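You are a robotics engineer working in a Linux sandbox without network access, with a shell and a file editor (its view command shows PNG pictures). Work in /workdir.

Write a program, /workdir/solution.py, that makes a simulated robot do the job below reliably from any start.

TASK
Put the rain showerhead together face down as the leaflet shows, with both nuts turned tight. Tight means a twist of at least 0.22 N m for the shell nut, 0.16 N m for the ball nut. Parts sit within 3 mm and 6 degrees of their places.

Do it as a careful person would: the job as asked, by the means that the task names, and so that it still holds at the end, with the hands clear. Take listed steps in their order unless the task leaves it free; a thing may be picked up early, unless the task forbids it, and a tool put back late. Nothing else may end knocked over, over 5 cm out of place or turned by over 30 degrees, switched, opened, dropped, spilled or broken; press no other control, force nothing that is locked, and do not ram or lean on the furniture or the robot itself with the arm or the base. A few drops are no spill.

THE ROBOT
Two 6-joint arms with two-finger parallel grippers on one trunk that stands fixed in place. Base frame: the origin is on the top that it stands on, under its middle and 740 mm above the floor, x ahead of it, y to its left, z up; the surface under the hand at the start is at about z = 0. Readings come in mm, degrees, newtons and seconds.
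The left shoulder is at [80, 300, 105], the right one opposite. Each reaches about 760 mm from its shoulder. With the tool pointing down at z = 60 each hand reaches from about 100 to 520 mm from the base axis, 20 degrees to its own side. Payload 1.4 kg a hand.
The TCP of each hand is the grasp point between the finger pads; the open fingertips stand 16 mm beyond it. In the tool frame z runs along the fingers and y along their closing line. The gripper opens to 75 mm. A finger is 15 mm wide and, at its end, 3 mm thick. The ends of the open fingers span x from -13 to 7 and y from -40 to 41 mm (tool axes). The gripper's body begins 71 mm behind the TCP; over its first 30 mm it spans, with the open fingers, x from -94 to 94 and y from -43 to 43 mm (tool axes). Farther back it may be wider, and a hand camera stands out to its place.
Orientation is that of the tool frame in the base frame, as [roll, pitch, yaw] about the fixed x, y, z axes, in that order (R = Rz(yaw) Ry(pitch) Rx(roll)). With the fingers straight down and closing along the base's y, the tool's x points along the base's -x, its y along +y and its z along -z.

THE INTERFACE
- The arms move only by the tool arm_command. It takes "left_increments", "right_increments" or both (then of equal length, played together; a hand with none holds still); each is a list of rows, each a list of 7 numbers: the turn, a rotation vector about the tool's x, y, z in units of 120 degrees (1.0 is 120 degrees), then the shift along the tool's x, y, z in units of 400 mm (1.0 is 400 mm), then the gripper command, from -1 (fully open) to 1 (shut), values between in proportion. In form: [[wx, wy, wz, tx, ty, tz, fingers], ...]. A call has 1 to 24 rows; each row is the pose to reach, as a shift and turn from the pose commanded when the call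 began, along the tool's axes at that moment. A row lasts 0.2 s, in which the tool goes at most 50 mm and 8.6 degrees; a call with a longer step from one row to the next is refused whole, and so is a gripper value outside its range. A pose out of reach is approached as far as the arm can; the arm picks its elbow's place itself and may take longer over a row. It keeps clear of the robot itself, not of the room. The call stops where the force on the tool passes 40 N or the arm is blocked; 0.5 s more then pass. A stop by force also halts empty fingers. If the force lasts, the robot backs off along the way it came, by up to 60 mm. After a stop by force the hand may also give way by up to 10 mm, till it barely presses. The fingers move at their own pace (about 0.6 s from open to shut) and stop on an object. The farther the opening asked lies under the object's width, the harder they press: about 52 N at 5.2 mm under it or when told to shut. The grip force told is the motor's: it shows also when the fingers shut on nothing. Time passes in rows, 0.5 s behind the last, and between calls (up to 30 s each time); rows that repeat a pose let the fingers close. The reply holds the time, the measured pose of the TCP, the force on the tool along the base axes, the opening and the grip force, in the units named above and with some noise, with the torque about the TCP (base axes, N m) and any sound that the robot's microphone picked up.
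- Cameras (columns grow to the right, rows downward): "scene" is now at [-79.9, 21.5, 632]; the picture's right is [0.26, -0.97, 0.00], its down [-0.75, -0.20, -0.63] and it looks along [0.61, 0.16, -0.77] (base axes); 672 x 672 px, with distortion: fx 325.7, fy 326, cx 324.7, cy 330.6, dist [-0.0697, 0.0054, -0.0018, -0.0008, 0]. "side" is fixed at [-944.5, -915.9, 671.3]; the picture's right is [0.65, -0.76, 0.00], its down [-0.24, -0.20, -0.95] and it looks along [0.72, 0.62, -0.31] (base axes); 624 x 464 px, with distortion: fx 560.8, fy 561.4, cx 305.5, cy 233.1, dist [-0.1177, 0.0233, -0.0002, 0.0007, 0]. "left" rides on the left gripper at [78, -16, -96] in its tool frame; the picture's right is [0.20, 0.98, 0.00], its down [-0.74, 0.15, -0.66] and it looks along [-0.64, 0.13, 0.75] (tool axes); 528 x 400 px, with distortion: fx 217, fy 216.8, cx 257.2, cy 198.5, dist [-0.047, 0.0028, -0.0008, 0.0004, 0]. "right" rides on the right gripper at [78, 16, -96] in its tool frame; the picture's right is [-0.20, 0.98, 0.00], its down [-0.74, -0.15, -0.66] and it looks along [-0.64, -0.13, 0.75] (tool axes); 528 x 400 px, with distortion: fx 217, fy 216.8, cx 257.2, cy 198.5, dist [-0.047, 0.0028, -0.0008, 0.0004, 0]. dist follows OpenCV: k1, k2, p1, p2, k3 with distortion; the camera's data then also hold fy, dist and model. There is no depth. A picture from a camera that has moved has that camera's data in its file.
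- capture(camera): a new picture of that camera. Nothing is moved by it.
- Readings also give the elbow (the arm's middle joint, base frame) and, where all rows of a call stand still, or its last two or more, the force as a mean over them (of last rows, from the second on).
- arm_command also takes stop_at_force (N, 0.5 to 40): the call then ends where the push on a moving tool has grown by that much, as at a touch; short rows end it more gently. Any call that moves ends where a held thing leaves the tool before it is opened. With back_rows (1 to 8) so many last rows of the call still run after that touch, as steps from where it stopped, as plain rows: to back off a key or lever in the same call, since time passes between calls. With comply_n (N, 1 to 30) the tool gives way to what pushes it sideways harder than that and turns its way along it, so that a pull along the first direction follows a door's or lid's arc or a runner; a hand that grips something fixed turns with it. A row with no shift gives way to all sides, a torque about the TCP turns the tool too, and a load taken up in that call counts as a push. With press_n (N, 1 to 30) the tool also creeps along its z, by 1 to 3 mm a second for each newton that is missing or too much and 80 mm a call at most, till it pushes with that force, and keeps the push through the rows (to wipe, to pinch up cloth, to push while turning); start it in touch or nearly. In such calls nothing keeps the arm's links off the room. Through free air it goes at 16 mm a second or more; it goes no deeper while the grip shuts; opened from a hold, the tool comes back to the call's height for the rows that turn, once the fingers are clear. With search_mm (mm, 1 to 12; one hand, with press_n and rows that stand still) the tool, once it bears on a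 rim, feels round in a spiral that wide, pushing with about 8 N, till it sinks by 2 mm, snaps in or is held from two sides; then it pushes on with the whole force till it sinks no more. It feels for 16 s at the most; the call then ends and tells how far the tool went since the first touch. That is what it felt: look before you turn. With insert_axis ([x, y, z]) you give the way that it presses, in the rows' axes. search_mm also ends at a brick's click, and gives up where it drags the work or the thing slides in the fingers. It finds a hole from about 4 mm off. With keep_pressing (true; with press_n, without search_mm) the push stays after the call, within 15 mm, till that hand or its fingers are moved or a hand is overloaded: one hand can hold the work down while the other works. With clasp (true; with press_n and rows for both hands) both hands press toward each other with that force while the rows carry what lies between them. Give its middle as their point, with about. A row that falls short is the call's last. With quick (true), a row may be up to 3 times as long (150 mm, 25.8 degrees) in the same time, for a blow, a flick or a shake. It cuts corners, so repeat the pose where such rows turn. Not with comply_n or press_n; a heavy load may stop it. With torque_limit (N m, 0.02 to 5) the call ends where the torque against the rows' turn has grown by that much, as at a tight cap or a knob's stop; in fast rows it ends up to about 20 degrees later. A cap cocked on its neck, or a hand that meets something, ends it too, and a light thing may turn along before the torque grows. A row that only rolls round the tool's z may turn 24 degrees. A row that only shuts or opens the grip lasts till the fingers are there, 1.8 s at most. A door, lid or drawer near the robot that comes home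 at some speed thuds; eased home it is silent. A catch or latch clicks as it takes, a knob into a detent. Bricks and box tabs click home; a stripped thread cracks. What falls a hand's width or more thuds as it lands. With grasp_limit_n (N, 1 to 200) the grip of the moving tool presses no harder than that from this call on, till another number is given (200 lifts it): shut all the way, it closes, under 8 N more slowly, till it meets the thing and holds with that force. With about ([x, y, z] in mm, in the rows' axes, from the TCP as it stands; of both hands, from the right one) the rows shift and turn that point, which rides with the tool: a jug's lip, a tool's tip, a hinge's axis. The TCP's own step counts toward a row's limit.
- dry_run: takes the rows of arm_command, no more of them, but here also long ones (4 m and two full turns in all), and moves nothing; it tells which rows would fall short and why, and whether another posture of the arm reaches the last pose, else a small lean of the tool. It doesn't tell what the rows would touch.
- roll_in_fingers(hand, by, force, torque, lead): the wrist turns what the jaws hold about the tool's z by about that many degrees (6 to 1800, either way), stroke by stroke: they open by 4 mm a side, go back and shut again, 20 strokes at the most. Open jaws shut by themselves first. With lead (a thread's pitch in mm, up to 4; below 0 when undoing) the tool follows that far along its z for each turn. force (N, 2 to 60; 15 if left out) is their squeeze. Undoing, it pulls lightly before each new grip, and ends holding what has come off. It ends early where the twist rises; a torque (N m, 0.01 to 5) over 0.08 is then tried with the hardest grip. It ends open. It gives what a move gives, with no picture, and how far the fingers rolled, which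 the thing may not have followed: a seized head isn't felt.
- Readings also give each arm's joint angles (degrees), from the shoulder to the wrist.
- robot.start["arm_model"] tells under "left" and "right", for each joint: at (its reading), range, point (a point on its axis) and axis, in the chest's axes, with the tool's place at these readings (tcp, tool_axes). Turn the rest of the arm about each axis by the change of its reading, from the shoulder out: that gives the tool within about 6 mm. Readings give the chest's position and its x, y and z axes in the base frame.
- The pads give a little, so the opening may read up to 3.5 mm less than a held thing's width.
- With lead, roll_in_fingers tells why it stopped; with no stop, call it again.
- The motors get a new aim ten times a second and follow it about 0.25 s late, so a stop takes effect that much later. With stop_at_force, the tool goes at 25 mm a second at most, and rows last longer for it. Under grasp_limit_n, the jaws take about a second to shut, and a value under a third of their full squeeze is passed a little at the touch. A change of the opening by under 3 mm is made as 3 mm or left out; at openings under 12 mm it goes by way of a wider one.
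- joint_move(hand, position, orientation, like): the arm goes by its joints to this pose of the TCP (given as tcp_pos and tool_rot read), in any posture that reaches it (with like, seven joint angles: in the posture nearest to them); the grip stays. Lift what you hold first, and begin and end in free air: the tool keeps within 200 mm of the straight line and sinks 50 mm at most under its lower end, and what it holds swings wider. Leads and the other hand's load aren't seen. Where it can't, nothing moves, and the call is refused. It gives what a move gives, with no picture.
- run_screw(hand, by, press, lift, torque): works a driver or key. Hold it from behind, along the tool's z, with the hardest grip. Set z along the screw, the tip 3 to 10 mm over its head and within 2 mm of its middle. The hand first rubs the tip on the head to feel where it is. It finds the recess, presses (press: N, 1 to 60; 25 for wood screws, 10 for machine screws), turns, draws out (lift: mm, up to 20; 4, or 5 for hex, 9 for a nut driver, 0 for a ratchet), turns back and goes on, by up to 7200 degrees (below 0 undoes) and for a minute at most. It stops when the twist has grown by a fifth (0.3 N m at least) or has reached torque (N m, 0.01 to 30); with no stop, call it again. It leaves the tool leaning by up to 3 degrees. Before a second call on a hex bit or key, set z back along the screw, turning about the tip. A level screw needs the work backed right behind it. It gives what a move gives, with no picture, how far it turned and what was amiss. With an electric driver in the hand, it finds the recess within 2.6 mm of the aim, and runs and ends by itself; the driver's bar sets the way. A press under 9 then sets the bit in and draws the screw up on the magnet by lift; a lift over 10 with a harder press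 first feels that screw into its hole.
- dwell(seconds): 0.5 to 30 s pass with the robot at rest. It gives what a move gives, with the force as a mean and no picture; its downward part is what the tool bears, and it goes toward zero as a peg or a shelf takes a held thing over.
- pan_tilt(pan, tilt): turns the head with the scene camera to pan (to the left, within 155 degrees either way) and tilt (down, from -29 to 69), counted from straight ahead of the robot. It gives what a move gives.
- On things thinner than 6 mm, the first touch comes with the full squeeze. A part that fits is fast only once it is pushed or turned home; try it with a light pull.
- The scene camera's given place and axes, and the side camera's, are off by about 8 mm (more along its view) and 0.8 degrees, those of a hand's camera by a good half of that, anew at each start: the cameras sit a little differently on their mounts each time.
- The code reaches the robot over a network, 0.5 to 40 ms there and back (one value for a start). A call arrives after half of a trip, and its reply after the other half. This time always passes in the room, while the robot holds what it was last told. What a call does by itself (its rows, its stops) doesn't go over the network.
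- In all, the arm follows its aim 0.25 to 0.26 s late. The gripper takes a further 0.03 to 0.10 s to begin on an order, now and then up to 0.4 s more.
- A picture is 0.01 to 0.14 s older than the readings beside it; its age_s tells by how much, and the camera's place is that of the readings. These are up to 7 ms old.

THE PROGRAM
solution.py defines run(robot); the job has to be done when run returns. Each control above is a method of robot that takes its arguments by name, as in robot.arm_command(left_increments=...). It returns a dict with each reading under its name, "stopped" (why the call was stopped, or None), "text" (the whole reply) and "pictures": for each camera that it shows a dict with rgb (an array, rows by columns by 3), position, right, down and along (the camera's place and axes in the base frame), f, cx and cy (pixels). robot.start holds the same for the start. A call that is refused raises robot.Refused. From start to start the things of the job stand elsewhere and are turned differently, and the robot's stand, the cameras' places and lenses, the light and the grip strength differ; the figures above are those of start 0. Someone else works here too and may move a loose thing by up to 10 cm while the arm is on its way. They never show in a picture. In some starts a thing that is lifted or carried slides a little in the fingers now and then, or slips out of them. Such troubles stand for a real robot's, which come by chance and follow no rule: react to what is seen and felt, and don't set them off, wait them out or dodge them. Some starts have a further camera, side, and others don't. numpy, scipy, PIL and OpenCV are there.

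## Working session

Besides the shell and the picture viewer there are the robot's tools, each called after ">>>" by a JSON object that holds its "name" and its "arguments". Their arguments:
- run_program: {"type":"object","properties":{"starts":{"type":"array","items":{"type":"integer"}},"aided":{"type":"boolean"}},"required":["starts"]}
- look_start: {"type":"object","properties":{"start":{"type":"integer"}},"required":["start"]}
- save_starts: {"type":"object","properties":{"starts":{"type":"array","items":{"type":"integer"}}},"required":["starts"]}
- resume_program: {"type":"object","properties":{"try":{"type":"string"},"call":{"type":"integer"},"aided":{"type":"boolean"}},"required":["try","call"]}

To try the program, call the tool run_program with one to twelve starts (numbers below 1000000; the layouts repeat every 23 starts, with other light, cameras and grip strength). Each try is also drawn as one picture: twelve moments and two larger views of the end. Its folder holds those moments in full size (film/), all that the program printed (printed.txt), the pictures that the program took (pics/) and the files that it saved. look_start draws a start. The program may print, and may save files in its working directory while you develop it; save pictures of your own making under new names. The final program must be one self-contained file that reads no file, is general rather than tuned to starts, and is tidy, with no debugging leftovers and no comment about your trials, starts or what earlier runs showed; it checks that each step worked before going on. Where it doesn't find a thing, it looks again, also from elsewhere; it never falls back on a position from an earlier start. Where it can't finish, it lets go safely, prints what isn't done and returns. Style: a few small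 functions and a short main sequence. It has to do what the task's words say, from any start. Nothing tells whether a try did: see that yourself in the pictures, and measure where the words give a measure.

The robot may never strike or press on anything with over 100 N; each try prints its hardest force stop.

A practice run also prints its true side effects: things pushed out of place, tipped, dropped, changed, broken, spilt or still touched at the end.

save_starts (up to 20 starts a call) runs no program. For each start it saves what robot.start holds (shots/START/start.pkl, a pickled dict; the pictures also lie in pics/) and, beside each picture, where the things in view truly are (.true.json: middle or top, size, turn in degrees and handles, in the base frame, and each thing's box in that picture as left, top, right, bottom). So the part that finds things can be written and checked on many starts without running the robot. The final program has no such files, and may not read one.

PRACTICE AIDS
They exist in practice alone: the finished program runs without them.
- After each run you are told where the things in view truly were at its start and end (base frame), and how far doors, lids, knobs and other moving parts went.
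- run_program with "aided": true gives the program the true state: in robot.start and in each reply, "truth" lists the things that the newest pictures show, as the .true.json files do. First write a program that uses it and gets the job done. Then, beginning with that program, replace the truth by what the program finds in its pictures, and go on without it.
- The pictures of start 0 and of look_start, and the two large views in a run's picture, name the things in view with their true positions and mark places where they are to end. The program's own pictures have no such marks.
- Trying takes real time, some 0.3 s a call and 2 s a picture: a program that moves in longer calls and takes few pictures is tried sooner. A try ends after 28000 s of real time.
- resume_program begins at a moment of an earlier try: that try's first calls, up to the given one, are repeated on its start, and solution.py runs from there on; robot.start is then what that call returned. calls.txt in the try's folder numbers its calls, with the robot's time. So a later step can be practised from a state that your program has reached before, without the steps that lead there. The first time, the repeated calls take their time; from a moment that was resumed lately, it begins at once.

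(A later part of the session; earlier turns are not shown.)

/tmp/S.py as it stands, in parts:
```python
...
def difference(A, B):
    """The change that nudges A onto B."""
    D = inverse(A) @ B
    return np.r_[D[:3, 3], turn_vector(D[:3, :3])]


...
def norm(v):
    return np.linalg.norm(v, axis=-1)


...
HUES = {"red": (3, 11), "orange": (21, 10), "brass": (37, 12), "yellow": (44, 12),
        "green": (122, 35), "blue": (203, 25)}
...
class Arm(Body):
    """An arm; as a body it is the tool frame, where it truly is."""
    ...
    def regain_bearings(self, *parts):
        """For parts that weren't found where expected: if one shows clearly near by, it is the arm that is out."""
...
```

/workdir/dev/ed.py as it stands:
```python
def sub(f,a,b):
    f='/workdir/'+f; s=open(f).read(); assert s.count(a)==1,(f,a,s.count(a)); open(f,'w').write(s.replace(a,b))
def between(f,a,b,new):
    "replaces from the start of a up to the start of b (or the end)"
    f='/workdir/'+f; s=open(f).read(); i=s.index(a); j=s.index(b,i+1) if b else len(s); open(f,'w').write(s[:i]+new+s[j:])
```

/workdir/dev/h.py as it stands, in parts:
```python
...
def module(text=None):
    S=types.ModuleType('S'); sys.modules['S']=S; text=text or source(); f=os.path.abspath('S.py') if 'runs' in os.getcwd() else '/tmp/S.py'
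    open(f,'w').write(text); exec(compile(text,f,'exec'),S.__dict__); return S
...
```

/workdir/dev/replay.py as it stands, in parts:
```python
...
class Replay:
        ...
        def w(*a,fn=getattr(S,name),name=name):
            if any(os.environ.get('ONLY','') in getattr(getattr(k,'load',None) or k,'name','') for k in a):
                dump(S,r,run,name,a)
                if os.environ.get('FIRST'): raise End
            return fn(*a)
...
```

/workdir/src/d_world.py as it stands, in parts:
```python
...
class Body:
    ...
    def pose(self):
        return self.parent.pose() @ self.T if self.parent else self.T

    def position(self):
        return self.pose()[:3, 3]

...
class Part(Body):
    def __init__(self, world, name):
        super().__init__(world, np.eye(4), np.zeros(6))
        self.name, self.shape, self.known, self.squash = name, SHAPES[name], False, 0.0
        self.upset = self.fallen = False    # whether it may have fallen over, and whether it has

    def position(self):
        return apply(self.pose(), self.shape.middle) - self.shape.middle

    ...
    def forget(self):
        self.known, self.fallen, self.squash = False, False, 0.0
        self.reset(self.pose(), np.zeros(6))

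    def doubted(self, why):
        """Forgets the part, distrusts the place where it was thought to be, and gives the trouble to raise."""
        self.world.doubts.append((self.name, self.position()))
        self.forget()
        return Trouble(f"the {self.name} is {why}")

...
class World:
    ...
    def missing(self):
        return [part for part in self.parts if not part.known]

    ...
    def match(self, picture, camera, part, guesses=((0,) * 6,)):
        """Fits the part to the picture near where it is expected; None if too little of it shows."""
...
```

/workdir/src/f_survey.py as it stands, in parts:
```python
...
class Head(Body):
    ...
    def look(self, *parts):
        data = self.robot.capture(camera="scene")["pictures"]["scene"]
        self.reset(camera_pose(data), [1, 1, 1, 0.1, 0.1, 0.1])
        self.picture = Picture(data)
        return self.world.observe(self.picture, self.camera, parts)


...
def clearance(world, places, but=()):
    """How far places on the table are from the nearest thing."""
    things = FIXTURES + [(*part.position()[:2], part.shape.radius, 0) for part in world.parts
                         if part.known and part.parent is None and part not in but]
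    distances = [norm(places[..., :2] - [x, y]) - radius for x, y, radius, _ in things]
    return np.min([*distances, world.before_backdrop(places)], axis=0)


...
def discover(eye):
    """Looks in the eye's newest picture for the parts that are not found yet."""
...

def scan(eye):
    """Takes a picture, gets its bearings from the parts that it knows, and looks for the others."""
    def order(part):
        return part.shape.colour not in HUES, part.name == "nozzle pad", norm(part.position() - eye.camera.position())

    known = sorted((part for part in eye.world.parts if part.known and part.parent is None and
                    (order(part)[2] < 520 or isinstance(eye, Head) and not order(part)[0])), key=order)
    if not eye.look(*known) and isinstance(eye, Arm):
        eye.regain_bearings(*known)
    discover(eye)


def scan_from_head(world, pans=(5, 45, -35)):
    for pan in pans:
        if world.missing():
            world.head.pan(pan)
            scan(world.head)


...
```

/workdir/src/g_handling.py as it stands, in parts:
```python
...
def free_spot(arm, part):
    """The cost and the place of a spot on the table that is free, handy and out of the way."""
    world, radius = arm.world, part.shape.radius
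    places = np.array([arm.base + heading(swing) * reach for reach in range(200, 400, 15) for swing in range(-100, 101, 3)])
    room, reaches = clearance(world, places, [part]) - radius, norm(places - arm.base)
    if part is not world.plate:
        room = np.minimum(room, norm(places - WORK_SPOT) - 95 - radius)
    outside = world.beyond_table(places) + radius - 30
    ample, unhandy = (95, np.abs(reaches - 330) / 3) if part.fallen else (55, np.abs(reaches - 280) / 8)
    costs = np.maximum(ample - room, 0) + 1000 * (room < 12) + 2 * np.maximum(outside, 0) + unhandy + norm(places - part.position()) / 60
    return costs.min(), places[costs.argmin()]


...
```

```bash
cd /workdir/dev && cat miss.py sm.py; ./T 053_1001 1 80 220 | head -70
```

```text
"matches of known parts in scans: miss.py RUN_startS.."
from replay import *
out=[]
for name in sys.argv[2:]:
    run='/workdir/runs/'+name; S=module(open(run+'/S.py').read()); r=Replay(run); S.print=lambda *a:0
    ob=S.World.observe; ma=S.World.match; ms=[]
    def m(w,*a):
        f=ma(w,*a); f and ms.append((a[2],f)); return f
    def o(w,pic,cam,*a):
        ms.clear(); s=ob(w,pic,cam,*a)
        if w.table is not None or r.n>110: raise End
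        for p,f in ms: out.append((name,r.n,getattr(cam.parent,'hand','S'),p.name,w.parts.index(p),bool(f.good),f.agreement,float(f.colour),len(f.marks),len(p.shape.marks),S.norm(f.T[:3,3]),len(s)))
        return s
    S.World.match=m; S.World.observe=o
    try: S.run(r)
    except End: pass
pickle.dump(out,open(sys.argv[1],'wb'))
"summary of traced runs"
import sys,re,glob
for d in sorted(sum([glob.glob(f'/workdir/runs/{a}' if '_' in a else f'/workdir/runs/{a}_start*') for a in sys.argv[1:]],[])):
    L=open(d+'/trace.txt').read().split('\n'); E=[l for l in L if ' END ' in l]
    print('==',d[14:],'done',sum('True' in l for l in E),*[l for l in L if 'TIME' in l])
    step=''; tries=[]
    for l in L:
        if '>insert' in l: tries.append([l.split()[4].split('_')[1][:4],0]); on=1
        elif tries and on and re.search(r'slide_home|inspect|!',l): on=0
        elif tries and on and ' dip ' in l: tries[-1][1]+=1
        if re.search(r' !|TEXT|Error|>ease',l): print('  ',' '.join(l.split())[:190])
    print('   tries',' '.join(f'{a}{b}' for a,b in tries))
 6 6 travel L [249.3 316.6 140. ] [2] [-1.8 5.5 -0.9]
 12 12 travel R [249.3 -316.6 140. ] [2] [0.7 1.1 0.2]
 14 12 FOUND jet ring: est [506.7 310.5 4.2] tilt 0.0 true [501 297 4] y-59 t0
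 14 12 FOUND nozzle pad: est [255.2 -152.2 9.7] tilt 0.0 true [259 -164 10] y-128 t0
 14 12 FOUND nozzle pad: est [422.8 -308.2 9.8] tilt 0.0 true [432 -319 10] y112 t0
 14 12 FOUND nozzle pad: est [447.4 -2.8 9.8] tilt 0.0 true [449 -12 10] y151 t0
 14 12 FOUND nozzle pad: est [477.5 -127.5 9.8] tilt 0.0 true [483 -136 10] y69 t0
 14 12 FOUND nozzle pad: est [410. 131.8 9.8] tilt 0.0 true [410 121 10] y48 t0
 14 12 FOUND nozzle pad: est [264.9 235.6 9.8] tilt 0.0 true [264 221 10] y-16 t0
 14 12 FOUND stem seal: est [520.3 70.1 3.8] tilt 0.0 true [520 60 4] y-93 t0
 14 12 FOUND back shell: est [336.6 413.8 17.1] tilt 0.0 true [549 572 17] y1 t0
 14 12 FOUND flow limiter: est [519.1 -20.1 5.6] tilt 0.0 true [521 -30 6] y154 t0
 14 12 FOUND ball seat: est [119. -183.6 4.6] tilt 0.0 true [124 -195 5] y72 t0
 14 12 FOUND ball joint: est [516.5 193.9 19.3] tilt 0.0 true [512 184 20] y57 t0
 16 12 look S baseat:0.90/5 fllimi:0.95/4 stseal:0.88/1 nopad:0.79/1 nopad:0.76/0 nopad:0.79/0 nopad:0.75/1 nopad:0.83/0
 16 12 FOUND face plate: est [192.5 33.8 38. ] tilt 0.0 true [191 31 38] y91 t0
 18 12 look S baseat:0.86/2 stseal:0.90/1 fllimi:0.90/0 nopad:0.80/0 nopad:0.81/0 nopad:0.80/1 nopad:0.76/0 nopad:0.82/0 nopad:0.78/1
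 20 24 travel L [282.2 240.5 150. ] [2] [-2.4 -0.4 -0.6]
 21 24 look L stseal:0.90/1 nopad:0.86/2 nopad:0.89/1 nopad:0.89/3 #bashel:0.27/5 faplat:0.79/2 jering:0.72/3 bajoin:0.63/1
 21 24 FOUND shell nut: est [483.6 408.2 5.2] tilt 0.0 true [479 406 5] y109 t0
 22 27 travel L [236.2 152.2 150. ] [1] [-0.1 -0.3 -1.1]
 23 27 look L nopad:0.85/2 nopad:0.90/0 nopad:0.85/0 faplat:0.80/1 #bashel:0.34/40 bajoin:0.74/1 jering:0.90/0
 23 27 FOUND inlet strainer: est [404.4 670.2 7.7] tilt 0.0 true [398 665 8] y43 t0
 24 31 travel L [295.6 190.1 150. ] [1] [-0.9 -1.4 1. ]
 25 31 look L stseal:0.92/0 nopad:0.99/1 nopad:0.87/0 nopad:0.82/1 jering:0.79/0 faplat:0.78/2 bajoin:0.83/1
 26 35 travel L [329. 323.5 150. ] [1] [0.6 -0.4 -0.7]
 27 35 look L shnut:0.91/0 instra:0.86/4 #bashel:0.30/4 jering:0.85/0 bajoin:0.80/1
 27 35 FOUND ball nut: est [277.4 610.3 15.9] tilt 0.0
 29 37 travel L [249.3 316.6 140. ] [2] [1.1 0.5 -0.7]
 31 39 travel R [282.2 -240.5 150. ] [2] [-0.8 1.8 -0.5]
 32 39 look R fllimi:0.94/5 nopad:0.75/1 nopad:0.76/1 nopad:0.92/0 faplat:0.81/0
 33 42 travel R [236.2 -152.2 150. ] [1] [-0.2 -0.4 -0.7]
 34 42 look R nopad:0.81/2 nopad:0.88/1 nopad:0.84/0 faplat:0.85/1
 35 46 travel R [295.6 -190.1 150. ] [1] [0.7 -2.1 -1.4]
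 36 46 look R stseal:0.86/1 nopad:0.92/1 nopad:0.90/1 nopad:0.93/0 nopad:0.85/0 nopad:0.89/0 faplat:0.64/1
 37 50 travel R [329. -323.5 150. ] [1] [-0.7 -0.5 -1.1]
 38 50 look R nopad:0.82/1 nopad:0.87/1
 40 52 travel R [249.3 -316.6 140. ] [2] [0. -0.2 0.6]
 40 52 >search .
 42 52 look S baseat:0.81/0 fllimi:0.92/0 stseal:0.86/0 nopad:0.79/0 nopad:0.73/0 nopad:0.72/0 nopad:0.74/0 nopad:0.81/0 nopad:0.78/0
 44 52 look S baseat:0.89/0 fllimi:0.94/0 stseal:0.88/0 nopad:0.78/0 nopad:0.76/0 nopad:0.75/0 nopad:0.75/0 nopad:0.84/0
 46 52 look S baseat:0.87/0 stseal:0.91/0 fllimi:0.89/0 nopad:0.79/0 nopad:0.81/0 nopad:0.82/0 nopad:0.75/0 nopad:0.81/0 nopad:0.75/0
 48 60 travel L [233.2 400. 150. ] [2] [-2.4 1.7 -1.1]
 49 60 look L instra:0.67/2 #bashel:0.35/24 banut:0.87/1 jering:0.89/0
 51 60 look S baseat:0.78/0 fllimi:0.96/0 stseal:0.86/0 shnut:0.89/1 nopad:0.80/0 nopad:0.77/1 nopad:0.75/0 nopad:0.74/0 nopad:0.82/0 nopad:0.82/0
 53 64 travel L [128.4 487.9 150. ] [2] [1.3 -0.4 1.7]
 54 64 look L instra:0.93/0 #bashel:0.27/5
 56 64 look S baseat:0.77/0 stseal:0.88/0 fllimi:0.93/0 shnut:0.91/0 #instra:0.07/0/c0.0 nopad:0.77/0 nopad:0.79/0 nopad:0.75/0 nopad:0.74/0 nopad:0.81/0 nopad:0.84/0
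 58 69 travel L [125. 478.5 150. ] [2] [0.4 -0.8 -0.3]
 59 69 look L nopad:0.88/3 #bashel:0.30/48
 61 69 look S baseat:0.77/0 stseal:0.85/0 fllimi:0.95/0 shnut:0.91/0 nopad:0.74/0 nopad:0.80/0 nopad:0.75/0 nopad:0.73/0 nopad:0.82/0 nopad:0.84/0
 63 73 travel L [238.5 365. 150. ] [2] [-0.4 -0.6 -3. ]
 64 73 look L shnut:0.94/0 nopad:0.88/1 nopad:0.86/0 #bashel:0.20/16 jering:0.84/0 faplat:0.44/2
 66 73 look S baseat:0.77/0 stseal:0.89/0 fllimi:0.93/0 shnut:0.96/1 nopad:0.75/1 nopad:0.80/0 nopad:0.73/0 nopad:0.73/0 nopad:0.81/0 nopad:0.83/0
 68 78 travel L [398.7 270.4 150. ] [2] [-1.3 -1. 0.2]
 69 78 look L shnut:0.91/1 stseal:0.90/0 fllimi:0.91/1 nopad:0.84/0 nopad:0.77/1 #bashel:0.27/9 jering:0.78/0 bajoin:0.77/0
 71 78 look S baseat:0.77/0 stseal:0.86/0 fllimi:0.93/0 nopad:0.77/0 nopad:0.77/0 nopad:0.76/0 nopad:0.73/0 nopad:0.81/0 nopad:0.83/0
 73 83 travel L [188.6 146.8 150. ] [2] [-0.4 -0.6 1.1]
 74 83 look L stseal:0.92/0 fllimi:0.91/0 nopad:0.82/0 nopad:0.86/0 nopad:0.89/0 nopad:0.93/1 faplat:0.79/0
 76 83 look S baseat:0.77/0 #stseal:0.33/32/c0.0 fllimi:0.93/0 nopad:0.88/0 nopad:0.77/0 nopad:0.62/1 nopad:0.82/0 nopad:0.83/0
 78 89 travel L [182.1 154.5 150. ] [2] [-1.3 0.9 -0.8]
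 79 89 look L stseal:0.93/0 nopad:0.84/1 nopad:0.88/0 nopad:0.89/0 faplat:0.88/0 #bashel:0.33/44 bajoin:0.67/0
```

```bash
cd /workdir/dev && ./T 053_1000 1085 1140 220 | head -70
```

```text
1085 1320 look L
1085 1320 look L banut:0.64/2
1087 1321 look L banut:0.68/0
1090 1325 dip L [76.4 -86.4 26.7] [0. 0. 12.] = 2.06 [1] [2. 0.1 -0.3] [-1. 3.1 2.7] 
1091 1326 dip L [76.4 -86.4 26.7] [0. 0. 12.] = 1.79 [1] [1.8 -0. -0.3] [-0.2 2.8 0.8] 
1092 1328 shut L 50 [1] 33.50 51.10
1092 1328 take_hold = L [20]
1094 1329 load 0.75/0/98 [-0.2 0.3 -0. 0.5 -0.3 0. ]
1094 1329 >set_down L [73.8 -94.8 0. ]
1121 1337 TEXT left hand out of reach, approached as far as the arm can: row 9 (row 9: the arm would meet the robot's body; short by 3.0 mm and 0.0 degrees)
1122 1337 !travel Trouble('the left arm refused: it found no way there; nothing moved')
1122 1337 TROUBLE the left arm refused: it found no way there; nothing moved
1122 1337 >recover . ball_nut
1123 1338 >set_down L [73.8 -94.8 0. ]
```

```bash
cd /workdir/dev && grep -n "RESULT\|TROUBLE\|LANDED\|LIES" ../runs/053_start1000/trace.txt | cut -c1-220 | head -50; ./T 053_1000 1040 1085 200 | head -50;  ./T 053_1000 1122 1300 200 | head -30; cat raw.py
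```

```text
116: 144  167 LANDED ball joint ([522.0, -71.0, 12.0], 95)
127: 158  187  LIES ball joint: est [523.7 -69.6  11.8] tilt 95.0 true [522 -71  12] y-98 t95 t95d10:31 t95d20:9 t95d40:1 t95d-150:-1 t95d-40:-4 t95d-60:-5
153: 187  230  LIES ball joint: est [ 372.5 -171.8   11.8] tilt 95.0 true [ 371 -172   12] y11 t95 t95d130:25 t95d120:19 t95d140:-1 t95d110:-7 t95d100:-12 t95d80:-19
164: 190  238 TROUBLE the ball joint is not where it was
209: 259  333  LIES ball joint: est [ 372.6 -171.3   11.8] tilt 95.0 true [ 371 -172   12] y11 t95 t95d130:19 t95d120:8 t95d140:1 t95d-150:1 t95d110:0 t95d100:-7
220: 262  338 TROUBLE the ball joint is not where it was
275: 342  457 TROUBLE the ball joint is not where it was
359: 477  651 TROUBLE the ball joint is nowhere to be seen
375: 538  681 LANDED inlet strainer ([208.0, 377.0, 8.0], 180)
466: 713  885  LIES inlet strainer: est [217.1 374.    7.6] tilt 180.0 true [208 377   8] y46 t180 t180d0:83 t0d0:47 t66d160:8 t90d170:8 t90d-30:8 t90d0:4
492: 750  925  LIES inlet strainer: est [397.9 316.3   8.6] tilt 66.0 true [390 325   9] y-57 t66 t66d-120:53 t66d-110:49 t66d-130:46 t66d-100:42 t90d-110:12 t90d-100:11
518: 773  962  LIES inlet strainer: est [394.3 310.8   7.7] tilt 0.0 true [386 319   8] y-83 t0 t0d0:95 t66d150:31 t66d140:30 t66d70:27 t66d130:20 t90d160:19
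519: 773  962 RESULT 1 inlet strainer: est [394.3 310.8   7.7] tilt 0.0 true [386 319   8] y-83 t0
535: 796  995 LANDED flow limiter ([340.0, -62.0, 6.0], 0)
626: 935 1194  LIES flow limiter: est [339.6 -70.    5.6] tilt 0.0 true [340 -62   6] y-29 t0 t0d0:75 t180d0:35 t90d20:17 t90d130:14 t90d-60:8 t90d60:5
627: 935 1194 RESULT 1 flow limiter: est [339.6 -70.    5.6] tilt 0.0 true [340 -62   6] y-29 t0
643: 961 1222 LANDED ball nut None
665: 996 1262  LIES ball nut: est [144.7 108.2  17.4] tilt 90.0 t90d20:56 t90d-150:35 t90d30:34 t90d-160:28 t0d0:15 t90d-140:11
692:1053 1305  LIES ball nut: est [ 74.4 -92.8  17.4] tilt 90.0 t90d70:32 t90d80:21 t90d-110:10 t90d60:-6 t0d0:-23 t90d50:-24
711:1122 1337 TROUBLE the left arm refused: it found no way there; nothing moved
723:1204 1345 TROUBLE the hands are not clear
735:1286 1353 TROUBLE the hands are not clear
747:1368 1361 TROUBLE the hands are not clear
762:1401 1396 LANDED spreader disc ([360.0, 104.0, 13.0], 5)
774:1411 1414  LIES spreader disc: est [362.5  92.5   7.5] tilt 0.3 true [360 104  13] y-46 t5 t0d0:185 t9d120:100 t9d60:53 t9d0:29 t9d180:29 t9d-60:-0
775:1411 1414 RESULT 1 spreader disc: est [362.5  92.5   7.5] tilt 0.3 true [360 104  13] y-46 t5
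1047 1299 choose_grasp ball_nut (15,25,0,35,42) . = (24.09,145.61,25,R) [12]
1052 1305 travel R [79.4 -96.5 78. ] [5] [0.4 -0.5 -2.7]
1053 1305 look R #bajoin:0.11/1
1053 1305 LIES ball nut: est [74.4 -92.8 17.4] tilt 90.0 t90d70:32 t90d80:21 t90d-110:10 t90d60:-6 t0d0:-23 t90d50:-24
1053 1305 >move ball_nut .
1072 1305 choose_grasp ball_nut (15,25,0,35,42) . = (141.80,-108.22,42,L) [19]
1072 1305 >take_hold ball_nut (141.80,-108.22,42,L)
1075 1311 travel R [249.3 -316.6 140. ] [3] [0.5 -0.2 2.6]
1083 1318 travel L [75.7 -87.5 54.8] [8] [3.3 -2.5 1.3]
1085 1320 look L
1085 1320 look L banut:0.64/2

1122 1337 !travel Trouble('the left arm refused: it found no way there; nothing moved')
1122 1337 TROUBLE the left arm refused: it found no way there; nothing moved
1122 1337 >recover . ball_nut
1123 1338 >set_down L [73.8 -94.8 0. ]
1149 1340 TEXT left hand out of reach, approached as far as the arm can: row 1 (row 1: the arm would meet the robot's body; short by 3.0 mm and 1.0 degrees)
1150 1340 !travel Trouble('the left arm refused: it found no way there; nothing moved')
1150 1340 >set_down L [73.8 -94.8 0. ]
1176 1342 TEXT left hand out of reach, approached as far as the arm can: row 2 (row 2: the arm would meet the robot's body; short by 9.0 mm and 3.0 degrees)
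1177 1342 !travel Trouble('the left arm refused: it found no way there; nothing moved')
1177 1342 >set_down L [73.8 -94.8 0. ]
1203 1345 TEXT left hand out of reach, approached as far as the arm can: row 2 (row 2: the arm would meet the robot's body; short by 10.0 mm and 3.0 degrees)
1204 1345 !travel Trouble('the left arm refused: it found no way there; nothing moved')
1204 1345 !recover Trouble('the hands are not clear')
1204 1345 TROUBLE the hands are not clear
1204 1345 >recover . ball_nut
1205 1346 >set_down L [73.8 -94.8 0. ]
1231 1348 TEXT left hand out of reach, approached as far as the arm can: row 2 (row 2: the arm would meet the robot's body; short by 8.0 mm and 3.0 degrees)
1232 1348 !travel Trouble('the left arm refused: it found no way there; nothing moved')
1232 1348 >set_down L [73.8 -94.8 0. ]
1258 1350 TEXT left hand out of reach, approached as far as the arm can: row 2 (row 2: the arm would meet the robot's body; short by 9.0 mm and 3.0 degrees)
1259 1350 !travel Trouble('the left arm refused: it found no way there; nothing moved')
1259 1350 >set_down L [73.8 -94.8 0. ]
1285 1353 TEXT left hand out of reach, approached as far as the arm can: row 2 (row 2: the arm would meet the robot's body; short by 8.0 mm and 3.0 degrees)
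1286 1353 !travel Trouble('the left arm refused: it found no way there; nothing moved')
1286 1353 !recover Trouble('the hands are not clear')
1286 1353 TROUBLE the hands are not clear
1286 1353 >recover . ball_nut
1287 1354 >set_down L [73.8 -94.8 0. ]

"raw.py RUN_S a b hand [part name]: readings and truth per call"
import sys; sys.path.insert(0,'/workdir/dev')
from rec import load
a,b=map(int,sys.argv[2:4]); h=dict(l='left',r='right')[sys.argv[4]]; name=' '.join(sys.argv[5:])
for e in load('/workdir/runs/'+sys.argv[1].replace('_','_start')):
    if a<=e['n']<=b and e['name'] in('arm_command','joint_move'):
        d=e['data']; r=d['reply']; A=d['args']
        if h+'_increments' in A or A.get('hand')==h:
            print(e['n'],len(A.get(h+'_increments',[])),r['clock'],r[h+'_tcp_pos'],'F',r[h+'_wrist_force'],'gap',r[h+'_finger_gap'],r[h+'_gripper_force'],*[([int(c) for c in t['centre']],t['tilt']) for t in r.get('truth') or [] if name and name in t['name'] and abs(t['centre'][0]-r[h+'_tcp_pos'][0])+abs(t['centre'][1]-r[h+'_tcp_pos'][1])<(60 if name=='pad' else 999)])
```

```bash
cd /workdir && cp -r src bak/src_053 && cd dev && python - <<'E'
from ed import *
sub('src/d_world.py','''        self.upset = self.fallen = False    # whether it may have fallen over, and whether it has
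''','''        self.upset = self.fallen = False    # whether it may have fallen over, and whether it has
        self.misses = 0                     # how often in a row it was not seen at its place
''')
sub('src/d_world.py','''        self.known, self.fallen, self.squash = False, False, 0.0
''','''        self.known, self.fallen, self.squash, self.misses = False, False, 0.0, 0
''')
between('src/f_survey.py','def scan(eye):','def scan_from_head','''def is_absent(eye, part):
    """Whether the eye's newest picture shows the part's place, but not the part."""
    found = eye.world.match(eye.picture, eye.camera, part)
    return bool(found) and not found.good and found.agreement < 0.5 and len(found.marks) > 0.45 * len(part.shape.marks)


def account_for(arm, seen, unseen):
    """If a hand's camera misses most parts, the arm is out. A single part that it misses twice is not there."""
    absent = [part for part in unseen if is_absent(arm, part)]
    if not seen or len(absent) > len(seen):
        return arm.regain_bearings(*unseen)
    for part in seen + absent:
        part.misses = (part.misses + 1) * (part in absent)
        if part.misses > 1:
            part.doubted("not there")


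def scan(eye):
    """Takes a picture, gets its bearings from the parts that it knows, and looks for the others."""
    def order(part):
        return part.shape.colour not in HUES, part.name == "nozzle pad", norm(part.position() - eye.camera.position())

    known = sorted((part for part in eye.world.parts if part.known and part.parent is None and
                    (order(part)[2] < 520 or isinstance(eye, Head) and not order(part)[0])), key=order)
    seen = eye.look(*known)
    if isinstance(eye, Arm):
        account_for(eye, seen, [part for part in known if part not in seen])
    discover(eye)


''')
sub('src/g_handling.py','''    room, reaches = clearance(world, places, [part]) - radius, norm(places - arm.base)
''','''    room, reaches = np.minimum(clearance(world, places, [part]) - radius, norm(places) - 190), norm(places - arm.base)
''')
E
cat > strikes.py <<'E'
"replays the survey with the NEW code while the calls agree; prints refutations and regains"
from replay import *
for name in sys.argv[1:]:
    run='/workdir/runs/'+name; S=module(); r=Replay(run); S.print=lambda *a:0; out=[]
    db=S.Part.doubted
    def d(p,why):
        t=[t for t in r.truth or [] if t['name']==p.name]; out.append(f"n{r.n} {p.name} {why} off {min([S.norm((p.position()-t['centre'])[:2]) for t in t],default=-1):.0f}"); return db(p,why)
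    S.Part.doubted=d
    rb=S.Arm.regain_bearings
    def l(a,*p):
        T=a.camera.pose(); rb(a,*p); m=S.norm(S.difference(T,a.camera.pose())[:3])
        if m>.01: out.append(f'n{r.n} regain {m:.1f}')
    S.Arm.regain_bearings=l
    mb=S.map_backdrop
    def m(h): out.append(f'missing {[p.name for p in h.world.missing()]}'); raise End
    S.map_backdrop=m
    se=S.search
    def s(w): out.append(f'search {[p.name for p in w.missing()]}'); se(w)
    S.search=s
    try: S.run(r)
    except End: pass
    print(name,r.n,*out,sep=' | ',flush=True)
E
(python strikes.py 053_start1001 053_start1002 053_start1003 051_start9 052_start71 053_start7{3,4,5} & python strikes.py 053_start7{6,7,8,9} 052_start{64,42,26,65}; wait) 2>&1 | cut -c1-250 | head -40
```

```text
053_start76 | 40 | search [] | missing []
053_start1001 | 40 | n23 back shell not there off 276 | search [] | missing []
053_start77 | 51 | search ['spreader disc'] | missing []
diverged 50 dry_run pan_tilt
053_start1002 | 50 | search ['spreader disc'] | n49 back shell not there off 431
053_start1003 | 40 | search [] | missing []
053_start78 | 42 | search ['ball joint'] | missing []
053_start79 | 40 | search [] | missing []
diverged 23 joint_move capture
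051_start9 | 23 | n21 regain 7.3
diverged 30 joint_move dry_run
052_start71 | 30
052_start64 | 51 | search ['spreader disc', 'inlet strainer'] | missing []
053_start73 | 40 | search [] | missing []
052_start42 | 40 | search [] | missing []
053_start74 | 40 | search [] | missing []
053_start75 | 40 | search [] | missing []
052_start26 | 135 | search ['ball joint'] | missing []
052_start65 | 40 | search [] | missing []
```

```bash
cd /workdir/dev && ./T 053_1000 144 345 200 | grep -v "look S\|travel" | grep "bajoin\|LIES\|TROUBLE\|FORGET\|FOUND ball j\|grasp\|examine\|set_down" | sed -E 's/ #?(nopad|stseal|faplat|jering|shnut|banut|fllimi|baseat|instra|bashel|spdisc):[^ ]*//g' | head -60; cat see.py
```

```text
 148 171 FOUND ball joint: est [522.8 -60.7 11.8] tilt 95.0 true [522 -71 12] y-98 t95
 148 171 >examine ball_joint [0. 0. 1.]
 148 171 choose_grasp ball_joint (15,25,0,35,42) . = (48.24,27.35,25,R) [0]
 153 177 choose_grasp ball_joint (15,25,0,35,42) . = (67.44,-52.93,35,L) [2]
 158 187 LIES ball joint: est [523.7 -69.6 11.8] tilt 95.0 true [522 -71 12] y-98 t95 t95d10:31 t95d20:9 t95d40:1 t95d-150:-1 t95d-40:-4 t95d-60:-5
 160 187 choose_grasp ball_joint (15,25,0,35,42) . = (177.87,13.23,25,R) [2]
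 166 197 look R bajoin:0.55/1
 168 199 look R bajoin:0.54/3
 174 207 >set_down R [368.4 -169.1 0. ]
 183 222 >examine ball_joint [-0.5 0.8 -0. ]
 183 222 choose_grasp ball_joint (15,25,0,35,42) . = (8.68,22.93,15,R) [0]
 185 226 choose_grasp ball_joint (15,25,0,35,42) . = (20.27,112.93,15,R) [0]
 187 230 LIES ball joint: est [372.5 -171.8 11.8] tilt 95.0 true [371 -172 12] y11 t95 t95d130:25 t95d120:19 t95d140:-1 t95d110:-7 t95d100:-12 t95d80:-19
 187 230 choose_grasp ball_joint (15,25,0,35,42) . = (81.65,-52.65,42,R) [0]
 190 238 look R #bajoin:0.38/4
 190 238 look R #bajoin:0.50/10
 190 238 FORGET ball joint: est [372.5 -171.9 11.8] tilt 95.0 true [371 -172 12] y11 t95
 190 238 TROUBLE the ball joint is not where it was
 251 322 FOUND ball joint: est [381.3 -171.7 11.8] tilt 95.0 true [371 -172 12] y11 t95
 253 326 >examine ball_joint [0. 0. 1.]
 254 326 choose_grasp ball_joint (15,25,0,35,42) . = (8.86,21.77,15,R) [1]
 257 329 choose_grasp ball_joint (15,25,0,35,42) . = (20.51,111.77,15,R) [0]
 259 333 LIES ball joint: est [372.6 -171.3 11.8] tilt 95.0 true [371 -172 12] y11 t95 t95d130:19 t95d120:8 t95d140:1 t95d-150:1 t95d110:0 t95d100:-7
 259 333 choose_grasp ball_joint (15,25,0,35,42) . = (93.04,128.66,-36,R) [0]
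 262 338 look R #bajoin:0.45/1
 262 338 look R #bajoin:0.46/0
 262 338 FORGET ball joint: est [372.7 -171.3 11.8] tilt 95.0 true [371 -172 12] y11 t95
 262 338 TROUBLE the ball joint is not where it was
 333 438 FOUND ball joint: est [542.8 160.3 11.8] tilt 95.0 true [371 -172 12] y11 t95
 335 445 >examine ball_joint [0. 0. 1.]
 336 445 choose_grasp ball_joint (15,25,0,35,42) . = (37.08,-1.14,47,L) [1]
 339 449 choose_grasp ball_joint (15,25,0,35,42) . = (56.92,-91.14,47,L) [0]
 342 457 FORGET ball joint: est [542.8 160.3 11.8] tilt 95.0 true [371 -172 12] y11 t95
 342 457 !examine Trouble('the ball joint is not where it was')
 342 457 TROUBLE the ball joint is not where it was
"usage: see.py RUN n[:name] ... -> m1.png ; overlays of the fits in the pictures of these calls"
import sys; sys.path.insert(0,'/workdir/dev')
from h import *
from rec import load,pics
from plot import grid
S=module()
def crop(pic,fits,focus,size=400,pad=1.3,flip=True,dots=True):
    if focus:
        px=np.vstack([pic.marks(f[2],f[3])[0] for f in focus]); c=(px.min(0)+px.max(0))/2; z=size/(np.ptp(px,axis=0).max()*pad+10)
    else: c=pic.size/2; z=size/pic.size.max()
    s=-z if flip else z
    M=np.array([[s,0,size/2-s*c[0]],[0,s,size/2-s*c[1]]])
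    im=cv2.warpAffine((255*np.clip(pic.rgb[...,::-1]/255,0,1)**.7).astype(np.uint8),M,(size,size),flags=cv2.INTER_CUBIC)
    for f in fits if dots else []:
        for u in pic.marks(f[2],f[3])[0]@M[:,:2].T+M[:,2]: cv2.circle(im,tuple(np.int32(u*16)),14,(0,255,0) if f[1] else (0,0,255),-1,cv2.LINE_AA,4)
    return im
if __name__=='__main__':
    run=sys.argv[1]; run=run if '/' in run else sorted(glob.glob(f'/workdir/runs/*{run}' if '_' in run else f'/workdir/runs/*_start{run}'))[-1]
    opt=dict(a.split('=') for a in sys.argv[2:] if '=' in a); A=[(a+':').split(':')[:2] for a in sys.argv[2:] if '=' not in a]; N={int(a) for a,_ in A}
    P={p['n']:p for p in pics(run,lambda n,t,c:n in N)}; F={}
    for e in load(run):
        if e['name']=='seen': F.setdefault(e['n'],[]).extend(e['data'])
    ims=[]
    for n,name in A:
        p=P[int(n)]; fits=F.get(int(n),[]); pic=S.Picture(p['pic'])
        im=crop(pic,fits,[f for f in fits if name!='all' and name in f[0]],int(opt.get('size',400)),float(opt.get('pad',1.3)),p['cam']!='scene',int(opt.get('dots',1)))
        cv2.putText(im,f"{n} {p['cam']}",(3,15),0,.5,(0,255,255)); ims.append(im)
    cv2.imwrite('/workdir/m1.png',grid(ims,min(len(ims),int(opt.get('n',4)))))
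```

```bash
cd /workdir/dev && python see.py 053_start1000 166:joint 168:joint 190:joint 262:joint size=380 pad=1.8 && cp ../m1.png ../m2.png && python see.py 053_start1000 166:joint 168:joint 190:joint 262:joint size=380 pad=1.8 dots=0 && python -c "
import cv2,numpy as np
cv2.imwrite('/workdir/m1.png',np.vstack([cv2.imread('/workdir/m2.png'),cv2.imread('/workdir/m1.png')]))"
```

```text
(no output)
```

View /workdir/m1.png

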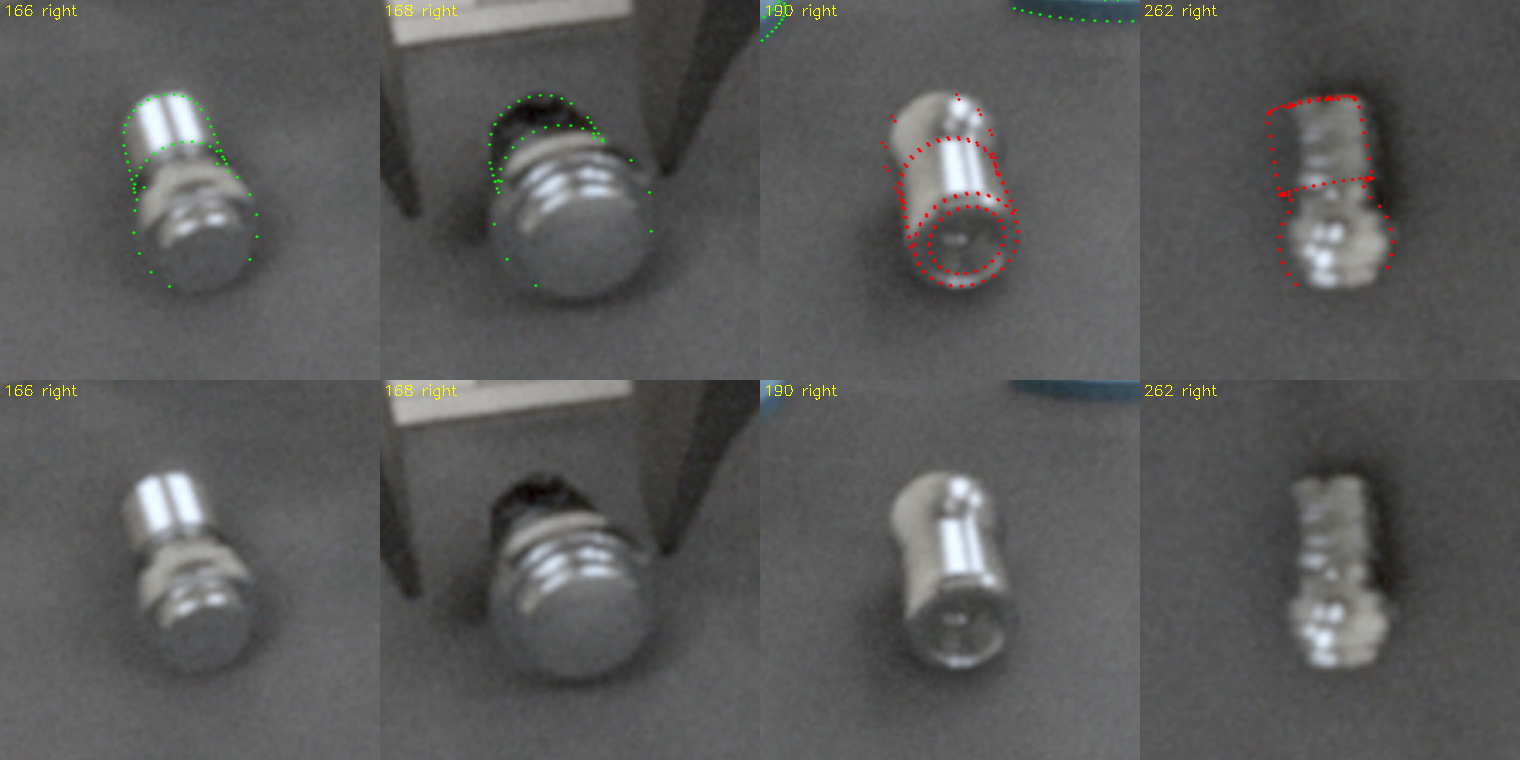

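```bash
cd /workdir/dev && grep "RESULT\|TROUBLE\|LANDED\|LIES\|FORGET\|FOUND ball j" ../runs/053_start1003/trace.txt | sed 's/  */ /g' | cut -c1-190 | head -22; cat exd.py exv.py ex2.py | head -80; ls ../dumps | grep examine | head -50 | tr '\n' ' '
```

```text
 14 12 FOUND ball joint: est [632.5 447. 19.3] tilt 0.0 true [629 438 20] y-111 t0
 143 172 LANDED ball joint ([634.0, 440.0, 12.0], 95)
 147 175 FOUND ball joint: est [626.9 420. 19.3] tilt 0.0 true [634 440 12] y58 t95
 154 184 FORGET ball joint: est [626.9 420. 11.8] tilt 95.0 true [634 440 12] y58 t95
 154 184 TROUBLE the ball joint is not where it was
 160 191 FOUND ball joint: est [626.8 419.9 19.3] tilt 0.0 true [634 440 12] y58 t95
 166 199 FORGET ball joint: est [626.8 419.9 11.8] tilt 95.0 true [634 440 12] y58 t95
 166 199 TROUBLE the ball joint is not where it was
 302 381 TROUBLE the ball joint is nowhere to be seen
 321 403 FOUND ball joint: est [625.4 420.4 19.3] tilt 0.0 true [634 440 12] y58 t95
 330 415 FORGET ball joint: est [625.4 420.4 11.8] tilt 95.0 true [634 440 12] y58 t95
 330 415 TROUBLE the ball joint is not where it was
 369 469 LANDED inlet strainer ([323.0, 139.0, 8.0], 180)
 509 654 LIES inlet strainer: est [325.4 137.4 7.7] tilt 180.0 true [323 139 8] y-38 t180 t180d0:63 t0d0:27 t66d140:1 t66d180:1 t66d160:1 t66d80:0
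 531 695 LIES inlet strainer: est [395.1 88.2 8.6] tilt 66.0 true [393 89 9] y42 t66 t66d70:58 t66d80:54 t66d90:41 t66d60:40 t90d70:15 t66d40:12
 554 732 LIES inlet strainer: est [398.9 94.7 7.7] tilt 0.0 true [396 96 8] y-141 t0 t0d0:85 t66d100:19 t180d0:16 t66d110:14 t66d90:10 t66d120:7
 554 732 RESULT 1 inlet strainer: est [398.9 94.7 7.7] tilt 0.0 true [396 96 8] y-141 t0
 585 772 LANDED flow limiter ([298.0, -125.0, 6.0], 0)
 725 961 LIES flow limiter: est [ 298.5 -126.9 5.6] tilt 0.0 true [ 298 -125 6] y128 t0 t0d0:71 t180d0:26 t90d-150:15 t90d-140:10 t90d-160:5 t90d20:3
 725 961 RESULT 1 flow limiter: est [ 298.5 -126.9 5.6] tilt 0.0 true [ 298 -125 6] y128 t0
 742 993 FOUND ball joint: est [706.4 243.9 11.8] tilt 95.0 true [634 440 12] y58 t95
 748 1003 LIES ball nut: est [682.4 235.1 15.9] tilt 0.0 t0d0:82 t180d0:3 t90d-80:0 t90d-90:-8 t90d90:-10 t90d100:-14
"dumps the worlds at each view of examine: exd.py RUN_startS"
from replay import *
run='/workdir/runs/'+sys.argv[1]
text=open(run+'/S.py').read(); import re
text=re.sub(r'\n( +)(finds = \[try_at\(arm, part, T)',r'\n\1DUMP(arm, part, poses)\n\1\2',text)
S=module(text); r=Replay(run); S.print=lambda *a:0
init=S.Picture.__init__
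def pi(s,d): init(s,d); s.n=d['n']
S.Picture.__init__=pi
S.DUMP=lambda *a:dump(S,r,run,'examine',a)
import h; h.module=lambda:S
import drops
drops.hook=lambda S,robot:robot; drops.say=lambda *a:0; G.r=r
os.makedirs('/tmp/'+sys.argv[1],exist_ok=True); os.chdir('/tmp/'+sys.argv[1])
try: drops.run(r)
except End: pass
print(sys.argv[1],r.n,'of',max(r.C))
"exv.py start:n ... : examine views, plain and with the best fit"
from replay import *
import see
from plot import grid
S=see.S; ims=[]
ev=lambda f:(f.agreement-f.surprise/150-.4)*len(f.marks) if f and f.colour>.5 else 0
for a in sys.argv[1:]:
    s,n=a.split(':'); fs=[f for f in sorted(glob.glob(f'/workdir/dumps/examine_{os.environ.get("R","051")}_start{s}_*')) if int(f[-8:-4])<=int(n)][-2:]
    for f in fs:
        (arm,part,poses),truth=undump(f); F=[S.try_at(arm,part,T,5) for T in poses]; b=max(range(len(F)),key=lambda i:ev(F[i])); fd=F[b]
        foc=[(0,0,S.inverse(arm.camera.pose())@poses[0],np.vstack([S.circle(part.shape.extent,z) for z in (0,part.shape.height)]))]
        for d in ([],[(0,1,fd.T,fd.marks)] if fd else []): ims.append(see.crop(arm.picture,d,foc,170,float(os.environ.get('P',1))))
        cv2.putText(ims[-2],f'{s}:{f[-8:-4]}',(2,12),0,.45,(0,255,255)); cv2.putText(ims[-1],f't{S.tilt(poses[b]):.0f} d{S.bearing(poses[b][:3,2]):.0f} {ev(fd):.0f}',(2,12),0,.45,(0,255,255))
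cv2.imwrite('/workdir/m1.png',grid(ims,8))
"examine dumps: fits about the old place and about the patch"
from replay import *
import see
S=see.S
ev=lambda f:(f.agreement-f.surprise/150-.4)*len(f.marks) if f and f.colour>.5 else 0
fs=sorted(glob.glob('/workdir/dumps/examine_051_start*'))
for f in fs[int(sys.argv[1])::2]:
    (arm,part,poses),truth=undump(f); place=S.apply(poses[0],part.shape.middle)*[1,1,0]; part.forget()
    t=[t for t in truth if t['name']==part.name]; 
    if not t: continue
    t=t[0]; out=f'{f[-15:-4]} {part.name[:12]:12s} true t{t["tilt"]:3.0f} y{t["yaw"]:4.0f} err {np.round(place-t["centre"])[:2]}'
    near=[(s,p) for s,p in S.patches(arm,part) if S.norm(p-place)<45]
    for pl in [place]+[p for s,p in near[:1]]:
        P=S.lies(part,pl); F=[S.try_at(arm,part,T,5) for T in P]; b=max(range(len(F)),key=lambda i:ev(F[i]))
        d=S.bearing((arm.camera.pose()@F[b].T)[:3,2]) if F[b] else 0
        out+=f' | {np.round(pl-place)[:2]} t{S.tilt(P[b]):.0f} d{d:.0f} {ev(F[b]):.0f}'
    print(out,flush=True)
examine_051_start1_0151.pkl examine_051_start1_0153.pkl examine_051_start1_0172.pkl examine_051_start1_0174.pkl examine_051_start1_0202.pkl examine_051_start1_0204.pkl examine_051_start1_0234.pkl examine_051_start1_0236.pkl examine_051_start1_0256.pkl examine_051_start1_0258.pkl examine_051_start1_0293.pkl examine_051_start1_0295.pkl examine_051_start1_0418.pkl examine_051_start1_0420.pkl examine_051_start1_0455.pkl examine_051_start1_0473.pkl examine_051_start1_0511.pkl examine_051_start1_0513.pkl examine_051_start2_0127.pkl examine_051_start2_0133.pkl examine_051_start2_0207.pkl examine_051_start2_0225.pkl examine_051_start2_0264.pkl examine_051_start2_0266.pkl examine_051_start2_0289.pkl examine_051_start2_0291.pkl examine_051_start2_0310.pkl examine_051_start2_0312.pkl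 examine_051_start2_0347.pkl examine_051_start2_0358.pkl examine_051_start2_0389.pkl examine_051_start2_0391.pkl examine_051_start2_0410.pkl examine_051_start2_0412.pkl examine_051_start2_0434.pkl examine_051_start2_0436.pkl examine_051_start2_0470.pkl examine_051_start2_0472.pkl examine_051_start4_0164.pkl examine_051_start4_0166.pkl examine_051_start4_0245.pkl examine_051_start4_0248.pkl examine_051_start4_0380.pkl examine_051_start4_0382.pkl examine_051_start4_0404.pkl examine_051_start4_0406.pkl examine_051_start4_0425.pkl examine_051_start4_0427.pkl examine_051_start4_0457.pkl examine_051_start4_0459.pkl 
```

```bash
cd /workdir/dev && (timeout 280 python exd.py 053_start1003 & timeout 280 python exd.py 053_start1000; wait) 2>&1 | tail -4; (timeout 280 python exd.py 053_start1001 & timeout 280 python exd.py 053_start1002; wait) 2>&1 | tail -4; ls ../dumps | grep -c examine_053
```

```text
053_start1002 1481 of 1481
053_start1001 1522 of 1522
58
```

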